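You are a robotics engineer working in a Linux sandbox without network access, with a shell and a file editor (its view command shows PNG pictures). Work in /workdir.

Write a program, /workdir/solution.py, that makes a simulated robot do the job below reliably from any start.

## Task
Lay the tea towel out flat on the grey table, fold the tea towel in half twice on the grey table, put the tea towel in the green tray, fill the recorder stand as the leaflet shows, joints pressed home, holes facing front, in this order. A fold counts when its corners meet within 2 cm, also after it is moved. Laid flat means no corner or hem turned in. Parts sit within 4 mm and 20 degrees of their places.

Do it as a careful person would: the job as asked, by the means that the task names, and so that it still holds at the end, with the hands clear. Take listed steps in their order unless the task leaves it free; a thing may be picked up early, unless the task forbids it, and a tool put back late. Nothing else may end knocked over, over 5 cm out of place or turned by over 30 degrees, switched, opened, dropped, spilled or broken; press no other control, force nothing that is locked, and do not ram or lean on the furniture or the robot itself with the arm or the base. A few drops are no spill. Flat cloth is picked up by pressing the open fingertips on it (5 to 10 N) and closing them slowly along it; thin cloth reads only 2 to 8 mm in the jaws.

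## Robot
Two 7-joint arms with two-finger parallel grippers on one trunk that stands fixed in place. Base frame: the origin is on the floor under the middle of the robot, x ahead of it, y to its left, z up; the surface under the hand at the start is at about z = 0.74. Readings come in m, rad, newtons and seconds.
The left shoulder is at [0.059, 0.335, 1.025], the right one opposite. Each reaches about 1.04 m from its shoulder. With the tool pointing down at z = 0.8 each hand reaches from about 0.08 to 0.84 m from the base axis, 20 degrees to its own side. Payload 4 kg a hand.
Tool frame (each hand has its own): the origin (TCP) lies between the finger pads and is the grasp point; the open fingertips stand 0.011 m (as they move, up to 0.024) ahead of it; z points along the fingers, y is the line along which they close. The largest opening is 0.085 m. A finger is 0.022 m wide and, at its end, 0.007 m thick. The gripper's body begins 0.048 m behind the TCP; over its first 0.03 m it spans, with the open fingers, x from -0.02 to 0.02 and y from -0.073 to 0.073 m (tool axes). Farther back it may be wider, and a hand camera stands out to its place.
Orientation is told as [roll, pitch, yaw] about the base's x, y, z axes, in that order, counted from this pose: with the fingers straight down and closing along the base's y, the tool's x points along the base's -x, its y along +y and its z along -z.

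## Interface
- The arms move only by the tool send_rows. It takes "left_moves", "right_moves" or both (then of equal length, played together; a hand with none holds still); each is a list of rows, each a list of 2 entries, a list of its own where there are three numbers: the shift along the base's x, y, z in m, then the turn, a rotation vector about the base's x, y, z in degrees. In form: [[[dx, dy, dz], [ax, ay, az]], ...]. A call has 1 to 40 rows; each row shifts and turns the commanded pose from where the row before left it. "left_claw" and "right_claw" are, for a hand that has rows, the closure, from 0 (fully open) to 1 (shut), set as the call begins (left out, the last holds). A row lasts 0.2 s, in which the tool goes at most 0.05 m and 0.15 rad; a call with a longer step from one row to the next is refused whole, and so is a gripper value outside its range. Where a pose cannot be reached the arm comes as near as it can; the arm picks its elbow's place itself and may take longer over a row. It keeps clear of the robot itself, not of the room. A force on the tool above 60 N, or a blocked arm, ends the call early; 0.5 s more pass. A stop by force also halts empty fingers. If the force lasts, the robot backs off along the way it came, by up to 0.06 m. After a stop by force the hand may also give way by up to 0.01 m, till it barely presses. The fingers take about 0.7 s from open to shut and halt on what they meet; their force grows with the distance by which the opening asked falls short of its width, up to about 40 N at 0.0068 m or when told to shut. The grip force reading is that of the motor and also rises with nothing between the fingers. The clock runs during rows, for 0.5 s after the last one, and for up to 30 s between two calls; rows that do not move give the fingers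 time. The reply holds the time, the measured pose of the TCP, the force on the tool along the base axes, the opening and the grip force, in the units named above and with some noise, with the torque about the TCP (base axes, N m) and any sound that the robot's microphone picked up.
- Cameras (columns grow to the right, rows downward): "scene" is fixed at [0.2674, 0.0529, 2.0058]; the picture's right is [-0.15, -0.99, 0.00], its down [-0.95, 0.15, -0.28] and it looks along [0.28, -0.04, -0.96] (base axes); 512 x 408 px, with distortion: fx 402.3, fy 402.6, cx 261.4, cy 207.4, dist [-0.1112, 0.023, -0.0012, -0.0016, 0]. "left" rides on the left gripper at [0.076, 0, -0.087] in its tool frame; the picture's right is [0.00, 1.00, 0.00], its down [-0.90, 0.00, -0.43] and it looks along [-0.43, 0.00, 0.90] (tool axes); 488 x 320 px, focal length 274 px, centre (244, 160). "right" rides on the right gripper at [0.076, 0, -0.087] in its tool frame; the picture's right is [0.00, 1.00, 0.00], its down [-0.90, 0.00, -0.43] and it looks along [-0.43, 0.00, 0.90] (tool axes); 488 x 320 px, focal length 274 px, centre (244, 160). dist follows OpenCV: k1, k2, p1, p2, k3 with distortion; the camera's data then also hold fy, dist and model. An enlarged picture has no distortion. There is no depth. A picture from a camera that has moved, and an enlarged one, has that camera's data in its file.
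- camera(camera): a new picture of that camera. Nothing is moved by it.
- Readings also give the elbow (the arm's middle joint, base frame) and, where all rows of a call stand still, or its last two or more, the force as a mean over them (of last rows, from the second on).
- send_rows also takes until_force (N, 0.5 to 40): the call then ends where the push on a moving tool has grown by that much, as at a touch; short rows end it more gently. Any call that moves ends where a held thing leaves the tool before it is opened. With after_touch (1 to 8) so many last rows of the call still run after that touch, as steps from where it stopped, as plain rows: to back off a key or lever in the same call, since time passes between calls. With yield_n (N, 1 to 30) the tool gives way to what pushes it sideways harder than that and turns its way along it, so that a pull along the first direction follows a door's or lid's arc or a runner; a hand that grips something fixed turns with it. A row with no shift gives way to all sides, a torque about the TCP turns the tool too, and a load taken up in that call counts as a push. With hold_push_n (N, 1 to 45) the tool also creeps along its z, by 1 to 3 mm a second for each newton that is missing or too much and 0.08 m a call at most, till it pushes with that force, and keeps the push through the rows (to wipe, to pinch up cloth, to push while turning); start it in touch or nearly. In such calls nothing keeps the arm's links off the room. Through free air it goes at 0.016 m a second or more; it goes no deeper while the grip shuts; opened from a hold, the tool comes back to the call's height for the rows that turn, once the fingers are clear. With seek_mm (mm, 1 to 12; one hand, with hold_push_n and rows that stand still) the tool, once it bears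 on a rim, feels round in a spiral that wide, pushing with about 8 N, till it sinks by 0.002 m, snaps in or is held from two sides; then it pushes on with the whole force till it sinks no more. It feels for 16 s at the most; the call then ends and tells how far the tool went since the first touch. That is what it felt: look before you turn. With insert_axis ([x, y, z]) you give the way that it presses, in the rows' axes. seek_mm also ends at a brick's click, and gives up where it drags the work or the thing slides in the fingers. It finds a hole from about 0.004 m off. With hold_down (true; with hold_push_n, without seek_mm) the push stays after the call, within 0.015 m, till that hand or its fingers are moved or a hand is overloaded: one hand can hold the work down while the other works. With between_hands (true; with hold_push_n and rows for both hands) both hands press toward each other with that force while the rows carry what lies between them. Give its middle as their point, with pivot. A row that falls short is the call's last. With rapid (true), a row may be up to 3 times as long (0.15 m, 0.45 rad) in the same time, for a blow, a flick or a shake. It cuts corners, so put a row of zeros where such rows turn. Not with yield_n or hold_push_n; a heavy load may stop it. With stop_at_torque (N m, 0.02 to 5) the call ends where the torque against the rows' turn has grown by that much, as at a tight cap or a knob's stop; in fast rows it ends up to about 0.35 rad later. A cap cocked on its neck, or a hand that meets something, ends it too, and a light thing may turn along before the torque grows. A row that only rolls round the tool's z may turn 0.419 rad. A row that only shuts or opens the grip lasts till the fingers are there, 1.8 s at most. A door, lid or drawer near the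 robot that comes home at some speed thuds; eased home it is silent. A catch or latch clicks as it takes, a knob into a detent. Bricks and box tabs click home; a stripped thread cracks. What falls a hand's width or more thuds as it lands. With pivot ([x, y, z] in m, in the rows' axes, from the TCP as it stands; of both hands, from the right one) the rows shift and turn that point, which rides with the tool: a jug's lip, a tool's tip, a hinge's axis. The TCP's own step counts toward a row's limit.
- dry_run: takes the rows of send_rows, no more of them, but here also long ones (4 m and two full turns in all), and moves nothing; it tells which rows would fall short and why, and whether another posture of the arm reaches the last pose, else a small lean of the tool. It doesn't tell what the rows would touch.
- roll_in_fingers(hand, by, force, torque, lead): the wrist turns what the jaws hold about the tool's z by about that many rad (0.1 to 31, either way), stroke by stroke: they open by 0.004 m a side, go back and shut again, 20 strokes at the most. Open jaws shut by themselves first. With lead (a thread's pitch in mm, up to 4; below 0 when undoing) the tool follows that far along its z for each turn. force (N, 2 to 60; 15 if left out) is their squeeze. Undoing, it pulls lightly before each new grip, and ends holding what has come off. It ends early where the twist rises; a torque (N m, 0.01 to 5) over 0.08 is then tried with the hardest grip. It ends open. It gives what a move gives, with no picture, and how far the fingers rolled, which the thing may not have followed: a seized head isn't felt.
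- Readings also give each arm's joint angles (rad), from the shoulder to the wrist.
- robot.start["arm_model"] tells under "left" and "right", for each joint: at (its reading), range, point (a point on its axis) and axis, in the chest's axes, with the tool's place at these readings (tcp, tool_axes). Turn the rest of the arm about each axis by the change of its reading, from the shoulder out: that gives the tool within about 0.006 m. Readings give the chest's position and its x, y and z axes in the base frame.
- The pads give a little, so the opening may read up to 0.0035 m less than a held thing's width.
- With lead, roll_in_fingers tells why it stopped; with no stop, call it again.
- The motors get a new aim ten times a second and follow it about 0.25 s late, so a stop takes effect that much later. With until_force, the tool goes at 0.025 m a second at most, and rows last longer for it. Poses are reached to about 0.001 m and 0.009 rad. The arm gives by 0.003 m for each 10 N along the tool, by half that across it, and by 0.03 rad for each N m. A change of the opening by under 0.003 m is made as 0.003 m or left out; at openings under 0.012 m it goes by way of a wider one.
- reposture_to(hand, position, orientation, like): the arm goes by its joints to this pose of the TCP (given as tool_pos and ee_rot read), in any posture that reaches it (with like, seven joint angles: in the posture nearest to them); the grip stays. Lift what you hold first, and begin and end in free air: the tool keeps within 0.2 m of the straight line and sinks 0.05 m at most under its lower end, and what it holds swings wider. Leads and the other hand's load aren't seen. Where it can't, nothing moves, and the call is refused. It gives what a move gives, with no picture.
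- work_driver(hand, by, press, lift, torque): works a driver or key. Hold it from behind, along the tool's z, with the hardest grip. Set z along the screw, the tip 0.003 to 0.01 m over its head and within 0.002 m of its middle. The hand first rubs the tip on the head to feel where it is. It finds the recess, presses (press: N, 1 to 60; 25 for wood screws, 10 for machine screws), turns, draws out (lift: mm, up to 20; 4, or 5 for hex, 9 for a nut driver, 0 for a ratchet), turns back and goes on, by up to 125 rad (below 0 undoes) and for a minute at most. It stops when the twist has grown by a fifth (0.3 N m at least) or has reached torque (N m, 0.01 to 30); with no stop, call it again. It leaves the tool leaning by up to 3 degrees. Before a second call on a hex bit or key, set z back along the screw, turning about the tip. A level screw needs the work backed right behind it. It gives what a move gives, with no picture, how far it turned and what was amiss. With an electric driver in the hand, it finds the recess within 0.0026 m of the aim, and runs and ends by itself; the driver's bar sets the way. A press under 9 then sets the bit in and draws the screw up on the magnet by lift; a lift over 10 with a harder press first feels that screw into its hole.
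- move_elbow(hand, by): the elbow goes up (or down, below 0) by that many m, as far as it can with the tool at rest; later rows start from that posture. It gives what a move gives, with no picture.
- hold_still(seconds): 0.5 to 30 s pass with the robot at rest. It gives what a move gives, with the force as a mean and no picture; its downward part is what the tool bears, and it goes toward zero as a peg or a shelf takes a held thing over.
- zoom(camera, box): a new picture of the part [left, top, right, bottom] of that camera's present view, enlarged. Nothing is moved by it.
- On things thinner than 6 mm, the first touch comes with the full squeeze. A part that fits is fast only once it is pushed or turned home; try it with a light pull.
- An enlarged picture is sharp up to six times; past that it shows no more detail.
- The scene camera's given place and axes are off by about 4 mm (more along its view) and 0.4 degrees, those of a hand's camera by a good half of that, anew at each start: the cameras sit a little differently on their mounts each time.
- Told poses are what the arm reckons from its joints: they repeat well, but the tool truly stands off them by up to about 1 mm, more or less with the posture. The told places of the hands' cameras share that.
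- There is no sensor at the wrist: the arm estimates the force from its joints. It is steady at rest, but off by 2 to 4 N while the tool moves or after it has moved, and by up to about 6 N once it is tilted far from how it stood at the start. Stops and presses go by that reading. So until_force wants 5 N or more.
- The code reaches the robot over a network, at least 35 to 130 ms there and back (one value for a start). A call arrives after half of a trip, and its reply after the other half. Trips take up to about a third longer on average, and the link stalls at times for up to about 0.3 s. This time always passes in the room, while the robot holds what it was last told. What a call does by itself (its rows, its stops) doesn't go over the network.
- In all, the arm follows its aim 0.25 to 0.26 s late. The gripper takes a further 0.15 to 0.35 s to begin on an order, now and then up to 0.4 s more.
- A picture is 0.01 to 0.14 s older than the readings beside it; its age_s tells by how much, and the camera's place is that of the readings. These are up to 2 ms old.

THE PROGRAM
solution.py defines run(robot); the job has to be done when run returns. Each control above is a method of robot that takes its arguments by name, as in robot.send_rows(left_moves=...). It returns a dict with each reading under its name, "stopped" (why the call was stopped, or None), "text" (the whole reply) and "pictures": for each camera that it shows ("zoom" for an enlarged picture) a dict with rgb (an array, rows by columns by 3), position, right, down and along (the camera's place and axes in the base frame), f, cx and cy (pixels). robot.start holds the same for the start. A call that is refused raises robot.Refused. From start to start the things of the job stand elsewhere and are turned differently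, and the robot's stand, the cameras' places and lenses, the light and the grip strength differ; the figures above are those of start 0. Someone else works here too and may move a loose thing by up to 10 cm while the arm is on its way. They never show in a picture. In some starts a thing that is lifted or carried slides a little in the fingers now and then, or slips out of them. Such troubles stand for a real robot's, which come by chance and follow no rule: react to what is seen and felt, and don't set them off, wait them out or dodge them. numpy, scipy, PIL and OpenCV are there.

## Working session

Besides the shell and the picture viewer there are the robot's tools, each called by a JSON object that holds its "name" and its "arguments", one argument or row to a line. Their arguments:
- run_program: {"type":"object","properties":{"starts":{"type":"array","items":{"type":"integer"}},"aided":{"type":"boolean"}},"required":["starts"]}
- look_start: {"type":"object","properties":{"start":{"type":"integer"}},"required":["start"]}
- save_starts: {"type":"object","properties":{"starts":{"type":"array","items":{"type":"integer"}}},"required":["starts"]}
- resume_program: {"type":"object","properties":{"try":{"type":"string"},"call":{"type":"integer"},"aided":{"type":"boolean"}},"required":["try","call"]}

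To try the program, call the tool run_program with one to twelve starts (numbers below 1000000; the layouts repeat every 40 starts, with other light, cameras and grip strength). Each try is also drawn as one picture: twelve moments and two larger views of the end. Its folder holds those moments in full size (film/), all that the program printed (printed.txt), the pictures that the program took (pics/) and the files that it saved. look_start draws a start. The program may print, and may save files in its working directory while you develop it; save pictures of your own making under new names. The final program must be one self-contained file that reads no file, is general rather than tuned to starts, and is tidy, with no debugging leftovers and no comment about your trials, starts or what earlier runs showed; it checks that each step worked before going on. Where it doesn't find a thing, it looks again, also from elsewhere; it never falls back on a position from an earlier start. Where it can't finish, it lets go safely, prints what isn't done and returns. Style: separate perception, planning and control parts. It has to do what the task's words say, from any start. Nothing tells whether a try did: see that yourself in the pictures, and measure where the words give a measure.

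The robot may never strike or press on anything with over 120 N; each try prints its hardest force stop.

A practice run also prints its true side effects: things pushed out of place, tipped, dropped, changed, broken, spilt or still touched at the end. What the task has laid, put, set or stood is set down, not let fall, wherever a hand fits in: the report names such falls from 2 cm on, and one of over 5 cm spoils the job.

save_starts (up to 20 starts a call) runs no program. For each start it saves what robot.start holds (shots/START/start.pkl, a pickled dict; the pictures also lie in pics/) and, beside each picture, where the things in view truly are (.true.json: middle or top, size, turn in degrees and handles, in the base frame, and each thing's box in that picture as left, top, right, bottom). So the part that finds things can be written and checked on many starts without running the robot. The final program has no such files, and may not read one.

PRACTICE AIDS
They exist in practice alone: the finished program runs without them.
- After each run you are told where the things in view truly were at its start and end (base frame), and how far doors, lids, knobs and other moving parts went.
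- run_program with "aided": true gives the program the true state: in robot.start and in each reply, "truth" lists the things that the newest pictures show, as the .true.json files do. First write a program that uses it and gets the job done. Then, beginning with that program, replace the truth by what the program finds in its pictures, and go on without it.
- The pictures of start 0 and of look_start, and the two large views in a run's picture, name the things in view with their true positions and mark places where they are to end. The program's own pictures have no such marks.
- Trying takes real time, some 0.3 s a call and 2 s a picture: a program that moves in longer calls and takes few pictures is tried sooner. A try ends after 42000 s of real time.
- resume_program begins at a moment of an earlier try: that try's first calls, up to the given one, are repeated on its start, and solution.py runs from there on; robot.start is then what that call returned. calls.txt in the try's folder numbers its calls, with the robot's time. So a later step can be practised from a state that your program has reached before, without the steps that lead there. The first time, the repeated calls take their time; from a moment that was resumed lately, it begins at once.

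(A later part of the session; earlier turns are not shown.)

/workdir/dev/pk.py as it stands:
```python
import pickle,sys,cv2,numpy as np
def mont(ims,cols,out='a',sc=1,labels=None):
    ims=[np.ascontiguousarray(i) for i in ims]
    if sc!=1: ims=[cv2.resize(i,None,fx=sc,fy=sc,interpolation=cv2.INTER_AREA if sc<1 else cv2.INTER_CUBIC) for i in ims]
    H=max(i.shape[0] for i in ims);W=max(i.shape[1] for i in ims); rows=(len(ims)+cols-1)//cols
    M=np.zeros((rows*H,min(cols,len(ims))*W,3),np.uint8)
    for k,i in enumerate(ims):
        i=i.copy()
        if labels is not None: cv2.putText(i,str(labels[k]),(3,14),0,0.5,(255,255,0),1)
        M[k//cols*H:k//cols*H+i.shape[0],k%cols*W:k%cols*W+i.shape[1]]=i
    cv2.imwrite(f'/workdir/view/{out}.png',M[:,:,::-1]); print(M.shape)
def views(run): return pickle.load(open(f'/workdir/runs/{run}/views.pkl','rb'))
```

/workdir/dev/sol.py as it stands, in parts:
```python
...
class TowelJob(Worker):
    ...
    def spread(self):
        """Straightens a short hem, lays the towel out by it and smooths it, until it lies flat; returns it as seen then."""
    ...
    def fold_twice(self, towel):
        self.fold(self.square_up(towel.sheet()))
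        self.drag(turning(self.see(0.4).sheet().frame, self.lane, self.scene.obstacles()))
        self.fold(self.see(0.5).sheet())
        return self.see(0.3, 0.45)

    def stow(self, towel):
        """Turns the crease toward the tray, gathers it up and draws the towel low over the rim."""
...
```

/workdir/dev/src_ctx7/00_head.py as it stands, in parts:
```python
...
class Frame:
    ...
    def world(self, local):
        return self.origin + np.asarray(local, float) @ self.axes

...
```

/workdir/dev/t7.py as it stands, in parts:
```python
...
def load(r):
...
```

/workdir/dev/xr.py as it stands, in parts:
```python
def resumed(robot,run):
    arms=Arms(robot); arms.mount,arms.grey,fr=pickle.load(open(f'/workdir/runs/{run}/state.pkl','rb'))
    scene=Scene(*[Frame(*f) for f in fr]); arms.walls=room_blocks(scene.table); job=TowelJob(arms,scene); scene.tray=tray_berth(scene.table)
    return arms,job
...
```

```bash
cd /workdir && cat > dev/x4.py <<'E'
def test(robot):
    arms,job=resumed(robot,'036_start36'); L=job.lane; job.place=L.world([.22,0]); arms.watch=1
    job.stow(job.fold_twice(job.spread()))
E
dev/b.sh x4; cat dev/xr.py; cat src/00_head.py src/70_arms.py src/75_survey.py src/55_scene.py; cat dev/ts.py
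```

```text
def resumed(robot,run):
    arms=Arms(robot); arms.mount,arms.grey,fr=pickle.load(open(f'/workdir/runs/{run}/state.pkl','rb'))
    scene=Scene(*[Frame(*f) for f in fr]); arms.walls=room_blocks(scene.table); job=TowelJob(arms,scene); scene.tray=tray_berth(scene.table)
    return arms,job
def side(job,hand,target,yaw,size=.1,tilt=65,dist=.33):
    try: return job.look(hand,target,yaw,tilt,dist,size)
    except Trouble as t: log('side',t)
def run(robot):
    try: test(robot)
    except Exception:
        import traceback; log(traceback.format_exc())
    finally: pickle.dump(KEEP,open('views.pkl','wb'))
def report(job,size=.6,dist=.52):
    tw=job.see(size,dist); s=tw.sheet(); C=np.array(job.arms.truth['tea towel']['own_corners'])
    log('sheet',s.sides,s.fault,'true 03 12 01 23 02 13',[int(1000*length(C[i]-C[j])) for i,j in ((0,3),(1,2),(0,1),(2,3),(0,2),(1,3))]); return s
def spy(job):
    sh=job.shut; arms=job.arms
    def shut(h,*a):
        sh(h,*a)
        for k in h: arms.close_up(k,arms.pose(k).p-.015*UP,.07)
    job.shut=shut
def fold1h(job,place,line,half=.145,yaw2=270):
    arms,lane=job.arms,job.lane
    p=pinch_pose('left',place,line,180)
    job.press({'left':p},PINCH_OPENING); job.shut(['left'])
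    top=half+.035
    arms.go({'left':p.backed(.04)},{'left':tip_pose('left',at_height(place,TABLE_Z+top),p.yaw)},step=.02)
    g={'left':(0,lane.angle+yaw2)}
    arms.go(*carrying(lane,g,[(-.025,top)]),step=.02); arms.stay(['left'],3)
    r=arms.robot; uv=scene_px(r,arms.pose('left').p-.08*UP); arms.keep('scene',r.zoom(camera='scene',box=[int(np.clip(v,0,m)) for v,m in zip((uv[0]-70,uv[1]-56,uv[0]+70,uv[1]+56),(512,408,512,408))]))
    log('hang',arms.truth.get('tea towel'))
    arms.go(*carrying(lane,g,[(-.025,half-.04),(half-.02,.035),(half+HEM_MARGIN,.01)]),step=.02)
    arms.stay(['left'],opening=.034)
    arms.go({'left':arms.pose('left').shifted(at_height(.012*heading(lane.angle),.06))},step=.02)
def scene_px(r,P):
    c=r.camera(camera='scene')['pictures']['scene']; d=P-np.array(c['position'])
    return np.array([c['cx'],c['cy']])+c['f']*np.array([d@c['right'],d@c['down']])/(d@c['along'])
def f1(job,s,o=.062):
    far,l,near,r=s.middles; u=unit(l-r); h=(length(far-near)-o)/2+.005
    job.fold(l-.02*u,r+.02*u,h,[(-.022,h-.06),(h-.03,.06),(h+.04,.042)],o)
def f2(job,o=.062):
    tw=job.see(); s=tw.sheet(); far,l,near,r=s.middles; u=unit(l-r); h=(length(far-near)-o)/2+.005
    job.fold(l-.022*u,r+.022*u,h-.01,[(-.022,.04),(.05,.03),(h+.02,.011)],o)
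"""Folds the tea towel into the tray, then fills the recorder stand.

The file has three parts: perception (pictures to poses), planning (poses to
hand poses, no robot calls) and control (the moves, each with its check).
Lengths are in metres, angles in degrees, places in the base frame.
"""
import contextlib
import itertools
from dataclasses import dataclass, field, replace

import cv2
import numpy as np
from scipy import ndimage, optimize
from scipy.spatial.transform import Rotation
import os, sys, pickle, time  # DBG
LOG = open('log.txt', 'a') if os.path.basename(os.path.dirname(os.getcwd())) == 'runs' else sys.stdout  # DBG
def log(*a): print(*[np.round(x, 4).tolist() if isinstance(x, (np.ndarray, float)) else x for x in a], file=LOG, flush=True)  # DBG
KEEP = []  # DBG

HANDS = ('left', 'right')
SIDE = {'left': 1, 'right': -1}
OTHER = {'left': 'right', 'right': 'left'}
UP = np.array([0.0, 0.0, 1.0])
TABLE_Z = 0.74
TABLE_SIZE = np.array([0.64, 1.2])
TRAY_SIZE = np.array([0.28, 0.225])
TRAY_RIM_Z = TABLE_Z + 0.03


class Trouble(Exception):
    """A step did not work."""


def heading(degrees):
    return np.array([np.cos(np.radians(degrees)), np.sin(np.radians(degrees))])


def bearing(vector):
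    return float(np.degrees(np.arctan2(vector[1], vector[0])))


def wrap(degrees, half=180.0):
    return (degrees + half) % (2 * half) - half


def length(vector):
    return float(np.linalg.norm(vector))


def unit(vector):
    vector = np.asarray(vector, float)
    return vector / (np.linalg.norm(vector, axis=-1, keepdims=True) + 1e-12)


def at_height(points, z):
    points = np.asarray(points, float)[..., :2]
    return np.concatenate([points, np.broadcast_to(z, points.shape[:-1])[..., None]], -1)


def turned(axis, degrees):
    return Rotation.from_rotvec(np.asarray(axis, float) * degrees, degrees=True).as_matrix()


def outside(*gaps):
    """Signed distance from a shape that is bounded in several directions at right angles."""
    gaps = np.array(gaps)
    return np.linalg.norm(np.maximum(gaps, 0), axis=0) + np.minimum(gaps.max(0), 0)


@dataclass(eq=False)
class Frame:
    """A place and a direction on the table."""
    origin: np.ndarray
    angle: float

    @property
    def axes(self):
        return np.array([heading(self.angle), heading(self.angle + 90)])

    def world(self, local):
        return self.origin + np.asarray(local, float) @ self.axes

    def local(self, points):
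        return (np.asarray(points, float)[..., :2] - self.origin) @ self.axes.T

    def corners(self, size):
        return self.world(np.array([[1, 1], [-1, 1], [-1, -1], [1, -1]]) * np.asarray(size) / 2)



# ============================================================================
# Control
# ============================================================================

STILL = [[0, 0, 0], [0, 0, 0]]


class Arms:
    """Moves the hands through poses and takes their pictures."""

    def __init__(self, robot):
        self.robot, self.now = robot, robot.start
        self.mount = {hand: np.zeros(6) for hand in HANDS}
        self.grey = {hand: None for hand in HANDS}
        self.samples = {hand: [] for hand in HANDS}
        self.chains = {hand: Chain(robot.start['arm_model'][hand], robot.start['chest position']) for hand in HANDS}
        self.walls = room_blocks(Frame(np.array([1.0, 0.12]), 0))
        self.heard = ''
        self.calls = 0  # DBG

    def pose(self, hand):
        axes = Rotation.from_euler('xyz', self.now[hand + '_ee_rot']).as_matrix() @ DOWN_AXES
        pose = Pose.of(self.now[hand + '_tool_pos'], axes)
        roll = np.degrees(self.now[hand + '_joint angles'][6])
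        return Pose.of(pose.p, axes, middle_yaw(hand, pose) - SIDE[hand] * roll)

    def gap(self, hand):
        return self.now[hand + '_finger_gap']

    def force(self, hand):
        return np.array(self.now[hand + '_ft_force'])

    def rows(self, legs, step):
        """Rows that take the hands together through legs, each a dict of poses by hand."""
        at = {hand: self.pose(hand) for hand in legs[0]}
        rows = {hand: [] for hand in at}
        for leg in legs:
            count = int(max(max(length(leg[h].p - at[h].p) / step, at[h].turn_to(leg[h]) / 8) for h in at)) + 1
            for hand in at:
                way = [at[hand].toward(leg[hand], t) for t in np.linspace(0, 1, count + 1)]
                rows[hand] += [[(b.p - a.p).tolist(), Rotation.from_matrix(b.axes @ a.axes.T).as_rotvec(degrees=True).tolist()]
                               for a, b in zip(way, way[1:])]
            at = leg
        return rows

    def send(self, rows, opening=None, **options):
        for first in range(0, len(next(iter(rows.values()))), 40):
            moves = {hand + '_moves': own[first:first + 40] for hand, own in rows.items()}
            claws = {hand + '_claw': float(np.clip(1 - opening / WIDEST, 0, 1)) for hand in rows if opening is not None}
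            self.now = self.robot.send_rows(**moves, **claws, **options)
            self.heard += str(self.now.get('heard') or '')
            self.calls += 1; self.truth = {**getattr(self, 'truth', {}), **{t['name']: t for t in self.now.get('truth') or []}}  # DBG
            log(f"   #{self.calls} t{self.now['time_s']:.0f}", *[f"{h[0]}{self.pose(h)} F{self.now[h + '_ft_force']} g{self.gap(h)} e{np.round(self.now[h + '_elbow'], 2).tolist()}" for h in rows], *options.values(), self.now.get('heard', ''), (self.now['stopped'] or '').split(':')[-1][:50], *[l for l in self.now['text'].splitlines() if 'leant' in l or 'first touch' in l])  # DBG
            if getattr(self, 'watch', 0): log('      C', *[(np.array(t['own_corners']) * 1000 - [0, 0, 740]).round().astype(int).tolist() + [t['top_z']] for t in self.now.get('truth') or [] if t['name'] == 'tea towel'])  # DBG
            if self.now['stopped']:
                break
        return self.now['stopped']

    def move(self, *legs, step=0.045, rest=0, **options):
        """Moves through the legs; returns why the move was stopped, if it was."""
        return self.send({hand: rows + [STILL] * rest for hand, rows in self.rows(legs, step).items()}, **options)

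    def arrived(self, leg, within=0.006):
        return all(length(self.pose(hand).p - pose.p) < within and self.pose(hand).turn_to(pose) < 600 * within
                   for hand, pose in leg.items())

    def go(self, *legs, step=0.045, **options):
        """A move through free air that has to arrive; an elbow that swings aside is raised on the way."""
        rows, raised = self.rows(legs, step), False
        while any(rows.values()):
            safe = {hand: self.chains[hand].safe_rows(self.now[hand + '_joint angles'], own, self.walls)
                    for hand, own in rows.items()}
            hand = min(safe, key=safe.get)
            count = max(safe[hand], raised)
            if count and self.send({hand: own[:count] for hand, own in rows.items()}, **options):
                raise Trouble(self.now['stopped'])
            rows = {hand: own[count:] for hand, own in rows.items()}
            if rows[hand]:
                self.raise_elbow(hand)
                raised = True
        if not self.arrived(legs[-1]):
            if not self.arrived(legs[-1], 0.03) or self.move(legs[-1], step=step) or not self.arrived(legs[-1]):
                log('SHORT', legs[-1], [l for l in self.now['text'].splitlines() if 'short' in l])  # DBG
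                raise Trouble('a hand did not get where it was sent')

    def raise_elbow(self, hand):
        pose = dict(position=self.now[hand + '_tool_pos'], orientation=self.now[hand + '_ee_rot'])
        with contextlib.suppress(self.robot.Refused):
            for angles in self.chains[hand].untwisting(self.now[hand + '_joint angles']):
                self.calls += 1; t0 = self.now['time_s']; q0 = self.now[hand + '_joint angles']  # DBG
                self.now = self.robot.reposture_to(hand=hand, like=angles.tolist(), **pose)
                log('   elbow', hand, q0[2], angles[2], np.abs(angles - self.now[hand + '_joint angles']).max(), 'dev', length(self.chains[hand].joints((angles + q0) / 2)[0][7] - self.chains[hand].joints(angles)[0][7]), self.now['time_s'] - t0)  # DBG

    def stay(self, hands, rows=1, **options):
        return self.send({hand: [STILL] * rows for hand in hands}, **options)

    def tune(self, hand, pictures):
        """Learns from these pictures and earlier ones how a camera sits and how it shows grey."""
        self.samples[hand] = self.samples[hand][:5] + pictures
        self.mount[hand] = mount_error(self.samples[hand])
        self.grey[hand] = table_grey(self.samples[hand][:5])

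    def tuned(self, hand, data):
        return Picture(data, self.mount[hand], self.grey[hand])

    def picture(self, hand):
        reply = self.robot.camera(camera=hand)
        self.keep(hand, reply)  # DBG
        return self.tuned(hand, reply['pictures'][hand])

    def close_up(self, hand, target, size):
        """An enlarged picture that shows at least `size` about the target."""
        seen = (self.pose(hand).local(target) - CAMERA_IN_TOOL) @ turned([0, -1, 0], CAMERA_TILT)
        half = PICTURE_SIZE / 2 * np.clip(FOCAL * size / seen[2] / PICTURE_SIZE[1], 1 / 6, 1)
        middle = np.clip(PICTURE_SIZE / 2 + FOCAL * np.array([seen[1], -seen[0]]) / seen[2], half, PICTURE_SIZE - half)
        reply = self.robot.zoom(camera=hand, box=[round(value) for value in (*(middle - half), *(middle + half))])
        self.keep(hand, reply)  # DBG
        return self.tuned(hand, reply['pictures']['zoom'])

    def keep(self, hand, reply):  # DBG
        self.calls += 1; self.truth = {**getattr(self, 'truth', {}), **{t['name']: t for t in reply.get('truth') or []}}  # DBG
        KEEP.append(dict(next(iter(reply['pictures'].values())), hand=hand, call=self.calls, truth=self.truth, mount=self.mount.get(hand), grey=self.grey.get(hand), poses={h: (self.pose(h).p, self.pose(h).yaw, self.pose(h).lean, self.gap(h)) for h in HANDS}))  # DBG


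SURVEY_VIEWS = [((0.6, 0.33), 80, 20, 0.48), ((0.6, 0.1), 280, 25, 0.5), ((0.68, 0.28), 180, 0, 0.5),
                ((0.45, 0.28), 180, 0, 0.5)]
SECOND_VIEWS = [((0.62, 0.4), 180, 0, 0.58), ((0.7, 0.16), 180, -8, 0.56), ((0.42, 0.2), 180, 0, 0.58)]
REST = {hand: Pose([0.45, 0.4 * SIDE[hand], 1.13], 180 + 90 * SIDE[hand]) for hand in HANDS}


def look_round(arms, views):
    """Pictures by both hands; each view is given for the left hand, and the right one mirrors it."""
    pictures = {hand: [] for hand in HANDS}
    for (x, y), yaw, tilt, distance in views:
        arms.go({hand: eye([x, y * SIDE[hand], TABLE_Z], 180 + (yaw - 180) * SIDE[hand], tilt, distance) for hand in HANDS})
        for hand in HANDS:
            pictures[hand].append(arms.picture(hand))
    return pictures


def survey(arms):
    """Tunes the hand cameras and finds the table and the large things on it."""
    for hand in HANDS:
        arms.raise_elbow(hand)
    arms.go({hand: arms.pose(hand).at_z(1.1) for hand in HANDS}, opening=WIDEST)
    pictures = []
    for hand, own in look_round(arms, SURVEY_VIEWS).items():
        arms.tune(hand, own + [Picture(arms.robot.start['pictures'][hand])])
        pictures += [arms.tuned(hand, picture.data) for picture in own]
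    for again in (True, False):
        table = find_table(pictures)
        things = [table and find(pictures, table) for find in (find_tray, find_leaflet, find_stand, find_board)]
        log('survey', table, things)  # DBG
        if None not in things:
            arms.walls = room_blocks(table)
            return Scene(table, *things), pictures
        if again:
            pictures = sum(look_round(arms, SECOND_VIEWS).values(), [])
    raise Trouble('the table, tray, leaflet, stand or board was not found')


class Worker:
    """What the two jobs share: getting a hand about the table and looking at things."""

    def __init__(self, arms, scene):
        self.arms, self.scene = arms, scene

    def obstacles(self, hand, but=None):
        return self.scene.obstacles(but) + [OtherHand(self.arms.pose(OTHER[hand]))]

    def travel(self, hand, goal, balls=None, but=None, **options):
        balls = hand_balls(WIDEST) if balls is None else balls
        way = route(hand, self.arms.pose(hand), goal, balls, self.obstacles(hand, but))
        if way is None:
            raise Trouble('there is no clear way for the hand')
        self.arms.go(*({hand: pose} for pose in way), **options)

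    def look(self, hand, target, yaw, tilt, distance, size=None, screens=()):
        """A picture of the target by an empty hand, enlarged to a thing's size if that is given."""
        pose = viewpoint(hand, target, yaw, tilt, distance, self.obstacles(hand), screens)
        if pose is None:
            return None
        self.travel(hand, pose, opening=WIDEST)
        return self.arms.picture(hand) if size is None else self.arms.close_up(hand, target, size)


SEAT_Z = {'rod': STAND_TOP_Z, 'foot': STAND_TOP_Z, 'middle': STAND_TOP_Z + 0.046, 'head': STAND_TOP_Z + 0.202}
LEAFLET_ORDER = [('rod', 'orange')] + [(kind, colour) for kind in ('foot', 'middle', 'head') for colour in COLOURS]


@dataclass(eq=False)
class Scene:
    """What is known of the things on the table."""
    table: Frame
    tray: Frame
    leaflet: Frame
    stand: Frame
    board: Frame
    loose: dict = field(default_factory=dict)
    fitted: list = field(default_factory=list)
    heap: Block = None

    def seat(self, kind, colour):
        """The part as it sits in the stand."""
        return Part(kind, colour, at_height(self.stand.world([SEAT_X[colour], 0]), SEAT_Z[kind]),
                    front=None if kind == 'rod' else at_height(-heading(self.stand.angle), 0.0))

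    def support(self, place):
        """The height of the table, or of the board or stand that lies on it there."""
        for frame, size, top in ((self.board, BOARD_SIZE, BOARD_TOP_Z), (self.stand, STAND_SIZE, STAND_TOP_Z)):
            if box_distance(*frame.local(place), size) < 0.008:
                return top
        return TABLE_Z

    def parts(self, but=None):
        known = {**self.loose, **{key: self.seat(*key) for key in self.fitted}}
        return [part for key, part in known.items() if key != but]

    def search(self, pictures, key, grid):
        """Looks for a loose part in the pictures, away from the things that could be taken for it."""
        places = grid.points.reshape(-1, 2)
        allowed = (box_distance(*self.leaflet.local(places).T, LEAFLET_SIZE) > -0.02) \
            & (box_distance(*self.table.local(places).T, TABLE_SIZE) < 0)
        for other in self.parts(key) + stand_discs(self.stand):
            if other.colour == key[1]:
                allowed &= other.distance(at_height(places, other.middle[2])) > 0.008
        return find_part(pictures, *key, grid, allowed.reshape(grid.shape), self.support)

    def obstacles(self, but=None):
        """All that a hand has to keep clear of, save the table top and the thing named."""
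        things = room_blocks(self.table) + self.parts(but) + [
            Tent(self.leaflet, LEAFLET_SIZE, TABLE_Z + LEAFLET_HEIGHT), Block(self.stand, STAND_SIZE, STAND_TOP_Z),
            Block(self.board, BOARD_SIZE, BOARD_TOP_Z if self.loose or self.fitted else BOARD_TOP_Z + 0.21)]
        things += [Part('peg', 'black', at_height(self.stand.world([x, 0]), STAND_TOP_Z + 0.006)) for x in SEAT_X.values()]
        things += [Part('peg', 'wood', at_height(self.board.world([x, y]), BOARD_TOP_Z))
                   for x in np.arange(-2, 3) * 0.064 for y in (-0.034, 0.034)]
        things += [Block(self.tray, TRAY_SIZE, TRAY_RIM_Z)] if but != 'tray' else []
        return things + ([self.heap] if self.heap and but != 'towel' else [])

"""summary of towel runs: ts.py PREFIX"""
import sys,glob,re
for d in sorted(sum((glob.glob(f'/workdir/runs/{p}*') for p in sys.argv[1:]),[])):
    print('==',d.split('/')[-1]); n='';g=[];line=''
    L=open(d+'/log.txt').read().splitlines()
    f=lambda s:re.sub(r'np.float64\((.*?)\)',r'\1',s).replace('0.','.').replace(', ',',')
    for i,l in enumerate(L):
        s=l.strip()
        if s.startswith('#'):
            n=s.split()[0]; G=[round(1000*float(x),1) for x in re.findall(r' g(-?[.\d]+)',s)]
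            if max(G)<14 and max(G)>.6 and (not g or len(G)!=len(g[-1]) or max(abs(a-b) for a,b in zip(G,g[-1]))>.6): g.append(G)
        elif s.startswith('SEE'):
            a=re.findall(r'[.\d]+',s); t=L[i+1] if L[i+1:] and L[i+1].startswith('TRUE') else ''
            print(' ',n,('gaps '+f(str(g))[1:-1]+' ') if g else '','A',round(float(a[0])/.1139,2),*([[round(1000*float(x)) for x in a[1:]]] if float(a[5])<.04 else []),f(t).replace('TRUE ','').replace('03 12 01 23 02 13 ','')); g=[]
        elif s.startswith(('HEM','TROUBLE','NOTE','Trouble','SHORT')) or 'Error' in s or 'Trouble:' in s: print('   ',f(s)[:170])
    print('  end',n,g)
```

{"name": "resume_program", "arguments": {
  "try": "059_start36",
  "call": 106,
  "aided": true
}}

```text
start 36: the program ran to its end; ended at 441 s after 99 calls; force stops 0; side effects: none; picture: runs/064_start36/film.png
truly, at the start (base frame, m): tea towel middle [0.486, 0.074, 0.757], its own corners [[0.389, 0.022, 0.755], [0.453, 0.073, 0.741], [0.649, 0.028, 0.761], [0.46, 0.207, 0.741]], 30% lying open; grey table top [0.593, 0.044, 0.74], turned -87.0 degrees; towel tray top [0.472, 0.345, 0.744], turned -96.0 degrees; recorder stand middle [0.474, -0.141, 0.765], turned -117.0 degrees; cleaning rod middle [0.668, -0.444, 0.855], turned -98.0 degrees; cream foot joint middle [0.485, -0.354, 0.781], turned -98.0 degrees; red foot joint middle [0.431, -0.485, 0.754], turned 161.0 degrees; blue foot joint middle [0.422, -0.345, 0.781], turned -98.0 degrees; cream middle joint middle [0.538, -0.431, 0.835], turned -98.0 degrees; cream head joint middle [0.612, -0.373, 0.811], turned -98.0 degrees; red middle joint middle [0.602, -0.44, 0.835], turned -98.0 degrees; red head joint middle [0.548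, -0.364, 0.811], turned -98.0 degrees; blue middle joint middle [0.675, -0.382, 0.835], turned -98.0 degrees; blue head joint middle [0.475, -0.422, 0.811], turned -98.0 degrees; drying board middle [0.543, -0.397, 0.759], turned -98.0 degrees; green tray middle [0.472, 0.345, 0.755], turned -96.0 degrees
truly, at the end (base frame, m): tea towel middle [0.426, 0.486, 0.753], its own corners [[0.29, 0.448, 0.745], [0.327, 0.441, 0.746], [0.444, 0.369, 0.789], [0.387, 0.378, 0.782]], 30% lying open; grey table top [0.593, 0.044, 0.74], turned -87.0 degrees; towel tray top [0.413, 0.511, 0.744], turned -87.0 degrees; recorder stand middle [0.474, -0.141, 0.765], turned -117.0 degrees; cleaning rod middle [0.668, -0.444, 0.855], turned -98.0 degrees; cream foot joint middle [0.485, -0.354, 0.781], turned -98.0 degrees; red foot joint middle [0.431, -0.485, 0.754], turned 161.0 degrees; blue foot joint middle [0.422, -0.345, 0.781], turned -98.0 degrees; cream middle joint middle [0.538, -0.431, 0.835], turned -98.0 degrees; cream head joint middle [0.612, -0.373, 0.811], turned -98.0 degrees; red middle joint middle [0.602, -0.44, 0.835], turned -98.0 degrees; red head joint middle [0.548, -0.364, 0.811], turned -98.0 degrees; blue middle joint middle [0.675, -0.382, 0.835], turned -98.0 degrees; blue head joint middle [0.475, -0.422, 0.811], turned -98.0 degrees; drying board middle [0.543, -0.397, 0.759], turned -98.0 degrees; green tray middle [0.413, 0.511, 0.755], turned -87.0 degrees
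```

```bash
cd /workdir && python dev/ts.py 064
```

```text
== 064_start36
  #2  A 0.99 [288, 388, 291, 389, 4, 10] open .99 top .747 [394,392,290,289,493,482]
  #11  A 1.01 [290, 390, 295, 389, 4, 3] open 1.0 top .746 [396,393,295,292,492,491]
  #35 gaps [2.5,2.7]  A 0.51 [295, 195, 296, 194, 4, 3] open .5 top .748 [5,4,294,294,296,292]
  #44  A 0.51 [194, 296, 192, 297, 3, 3] open .51 top .747 [5,4,294,293,295,292]
  #68 gaps [2.5,4.7]  A 0.32 [212, 170, 192, 211, 36, 36] open .34 top .773 [142,166,32,64,198,111]
  #76  A 0.32 [218, 210, 156, 195, 29, 31] open .33 top .772 [140,165,32,64,197,110]
  #98 gaps [12.7],[4.7]  A 0.31 [184, 182, 192, 208, 34, 34] open .3 top .789 [125,143,37,58,178,94]
  end #98 []
```

```bash
cd /workdir && cat dev/v.py && python - <<'E'
import pickle
V=pickle.load(open('runs/064_start36/views.pkl','rb'))
print([(i,v['hand'],v['call']) for i,v in enumerate(V)])
E
grep -n "" runs/064_start36/log.txt | sed -n '/#44 /,/#68/p' | cut -c1-260 | head -70
```

```text
import sys; sys.path.insert(0,'/workdir/dev')
from pk import *
V=views(sys.argv[1]); sel=eval(sys.argv[2]) if len(sys.argv)>2 else V
mont([v['rgb'][:320] if v['hand']!='scene' else cv2.resize(v['rgb'],None,fx=320/v['rgb'].shape[0],fy=320/v['rgb'].shape[0],interpolation=cv2.INTER_AREA) for v in [dict(v,rgb=cv2.resize(v['rgb'],(488,320),interpolation=cv2.INTER_AREA)) if v['hand']!='scene' else v for v in sel]],int(sys.argv[3]) if len(sys.argv)>3 else 4,sc=float(sys.argv[4]) if len(sys.argv)>4 else .8,labels=[v['call'] for v in sel])
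[(0, 'left', 3), (1, 'left', 12), (2, 'left', 20), (3, 'right', 21), (4, 'left', 24), (5, 'right', 25), (6, 'scene', 30), (7, 'left', 36), (8, 'left', 45), (9, 'left', 53), (10, 'right', 54), (11, 'left', 57), (12, 'right', 58), (13, 'scene', 63), (14, 'left', 69), (15, 'left', 77), (16, 'left', 97), (17, 'left', 99)]
75:   #44 t329 l<[0.3858, 0.1722, 1.1504] y180 l26@0> F[-0.5, 1.3, 1.0] g0.0853 e[-0.0, 0.35, 1.44]  
76:      C [[522, 345, 6], [295, 158, 5], [294, 157, 1], [521, 343, 1], 0.747]
77:SEE area 0.0576 sides [0.1937, 0.2955, 0.1925, 0.2969] fault 0.0034 skew 0.0032
78:TRUE open 0.51 top 0.747 03 12 01 23 02 13 [5, 4, 294, 293, 295, 292]
79:   #46 t337 l<[0.3527, 0.3201, 0.8472] y308 l0@38> F[-0.1, -0.1, 0.5] g0.0435 e[0.19, 0.35, 1.42]  
80:      C [[522, 345, 6], [295, 158, 5], [294, 157, 1], [521, 343, 1], 0.747]
81:   #47 t342 r<[0.5152, 0.1166, 0.8478] y128 l0@83> F[-0.9, 1.2, -0.3] g0.0435 e[0.3, -0.08, 1.27]  
82:      C [[522, 345, 6], [295, 158, 5], [294, 157, 1], [521, 343, 1], 0.747]
83:   #48 t344 l<[0.4212, 0.2329, 0.7664] y308 l0@38> F[0.4, 0.7, 2.1] g0.0435 e[0.31, 0.29, 1.36] r<[0.5138, 0.1169, 0.7657] y128 l0@128> F[-0.9, 0.2, -1.4] g0.0435 e[0.31, -0.07, 1.23]  
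84:      C [[522, 345, 6], [295, 158, 5], [294, 157, 1], [521, 343, 1], 0.747]
85:   #49 t345 l<[0.4218, 0.2326, 0.7643] y308 l0@38> F[-2.9, 1.8, 14.8] g0.0445 e[0.31, 0.29, 1.36] r<[0.5148, 0.1178, 0.7636] y128 l0@60> F[-2.3, -0.5, 13.0] g0.0445 e[0.32, -0.07, 1.23] 16  
86:      C [[522, 345, 6], [295, 159, 5], [294, 157, 1], [521, 343, 1], 0.748]
87:   #50 t347 l<[0.4226, 0.2322, 0.7652] y308 l0@38> F[-3.0, 1.1, 16.4] g0.0352 e[0.31, 0.29, 1.36] r<[0.5157, 0.1193, 0.7649] y128 l0@-0> F[-1.2, -0.3, 16.2] g0.0333 e[0.31, -0.07, 1.23] 16  
88:      C [[516, 344, 6], [300, 161, 5], [299, 160, 1], [515, 341, 1], 0.75]
89:   #51 t348 l<[0.423, 0.2318, 0.7665] y308 l0@7> F[-2.2, 0.5, 16.3] g0.0235 e[0.31, 0.29, 1.36] r<[0.5162, 0.1196, 0.7659] y128 l0@15> F[-1.4, -0.7, 15.8] g0.024 e[0.31, -0.07, 1.23] 16  
90:      C [[512, 341, 6], [305, 164, 5], [303, 162, 1], [511, 338, 1], 0.755]
91:   #52 t350 l<[0.423, 0.2314, 0.7668] y308 l1@-7> F[-2.4, 0.2, 15.7] g0.0145 e[0.31, 0.29, 1.36] r<[0.5159, 0.1199, 0.7662] y128 l0@24> F[-1.7, -1.2, 16.1] g0.0147 e[0.31, -0.07, 1.23] 16  
92:      C [[507, 338, 6], [310, 171, 5], [308, 169, 1], [509, 336, 1], 0.757]
93:   #55 t351 l<[0.422, 0.2321, 0.767] y308 l0@-16> F[0.2, -1.2, 5.4] g0.0135 e[0.31, 0.29, 1.36] r<[0.5157, 0.1196, 0.7663] y128 l0@24> F[0.3, 1.4, 7.1] g0.0145 e[0.31, -0.07, 1.23] 6  
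94:      C [[507, 338, 7], [310, 171, 5], [308, 169, 1], [509, 336, 1], 0.76]
95:   #56 t357 l<[0.422, 0.2325, 0.7668] y308 l1@-52> F[0.2, 0.4, 5.6] g0.0025 e[0.31, 0.29, 1.36] r<[0.5149, 0.119, 0.7664] y129 l1@39> F[-0.8, 2.8, 6.1] g0.0047 e[0.31, -0.07, 1.23] 6  
96:      C [[501, 336, 7], [313, 164, 5], [312, 162, 1], [509, 336, 1], 0.762]
97:   #59 t359 l<[0.4199, 0.2332, 0.7835] y308 l0@-68> F[0.1, 0.4, 0.0] g0.0025 e[0.29, 0.3, 1.37] r<[0.5132, 0.1156, 0.7795] y129 l0@-6> F[-1.8, 2.3, -5.0] g0.0047 e[0.31, -0.07, 1.24]  
98:      C [[502, 333, 8], [313, 159, 5], [312, 157, 1], [513, 334, 1], 0.775]
99:   #60 t364 l<[0.2423, 0.2346, 0.9202] y273 l6@-180> F[0.1, -0.5, 1.4] g0.0025 e[0.07, 0.33, 1.44] r<[0.2487, 0.0913, 0.9198] y93 l6@-177> F[0.5, -0.4, -2.6] g0.0047 e[0.14, -0.13, 1.39]  
100:      C [[236, 260, 29], [210, 230, 31], [235, 107, -50], [307, 170, 1], 0.912]
101:   #61 t365 l<[0.2426, 0.2344, 0.9201] y273 l6@-180> F[0.1, -0.6, 1.3] g0.0025 e[0.07, 0.33, 1.45] r<[0.2492, 0.091, 0.9193] y93 l6@-176> F[0.7, -0.3, -3.0] g0.0047 e[0.14, -0.13, 1.39]  
102:      C [[249, 263, 29], [212, 230, 30], [248, 111, -50], [308, 171, 1], 0.912]
103:   #64 t371 l<[0.4856, 0.2488, 0.7923] y273 l0@3> F[-2.2, -0.2, -0.3] g0.0025 e[0.31, 0.31, 1.36] r<[0.4947, 0.1031, 0.7924] y93 l0@-177> F[-0.7, 0.3, 0.1] g0.0045 e[0.28, -0.06, 1.26]  
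104:      C [[377, 276, 1], [365, 243, 2], [297, 94, 1], [297, 158, 1], 0.783]
105:   #65 t372 l<[0.4854, 0.2488, 0.7923] y273 l0@48> F[-2.3, -0.4, -0.2] g0.0405 e[0.31, 0.31, 1.36] r<[0.4946, 0.1031, 0.7923] y93 l0@-177> F[-0.7, 0.3, 0.3] g0.0395 e[0.28, -0.06, 1.26]  
106:      C [[378, 276, 1], [366, 244, 2], [297, 94, 1], [297, 158, 1], 0.782]
107:   #66 t374 l<[0.4852, 0.2489, 0.8525] y273 l0@3> F[-0.8, -0.9, 0.3] g0.0405 e[0.28, 0.32, 1.39] r<[0.4946, 0.1029, 0.8526] y93 l0@-177> F[0.2, -0.3, -1.3] g0.0395 e[0.27, -0.07, 1.29]  
108:      C [[378, 276, 1], [368, 245, 2], [296, 95, 1], [297, 159, 1], 0.773]
109:   #67 t379 r<[0.42, -0.369, 1.1005] y180 l0@135> F[1.2, 0.0, -0.1] g0.0395 e[0.11, -0.36, 1.44]  
110:      C [[378, 276, 1], [368, 245, 2], [296, 95, 1], [297, 159, 1], 0.773]
111:   #68 t384 l<[0.3622, 0.1706, 1.081] y180 l25@-0> F[1.2, 1.2, 1.1] g0.0853 e[-0.02, 0.35, 1.44]  
```

```bash
cd /workdir && python dev/v.py 064_start36 'V[7:15]' 3 1.0
```

```text
(960, 1464, 3)
```

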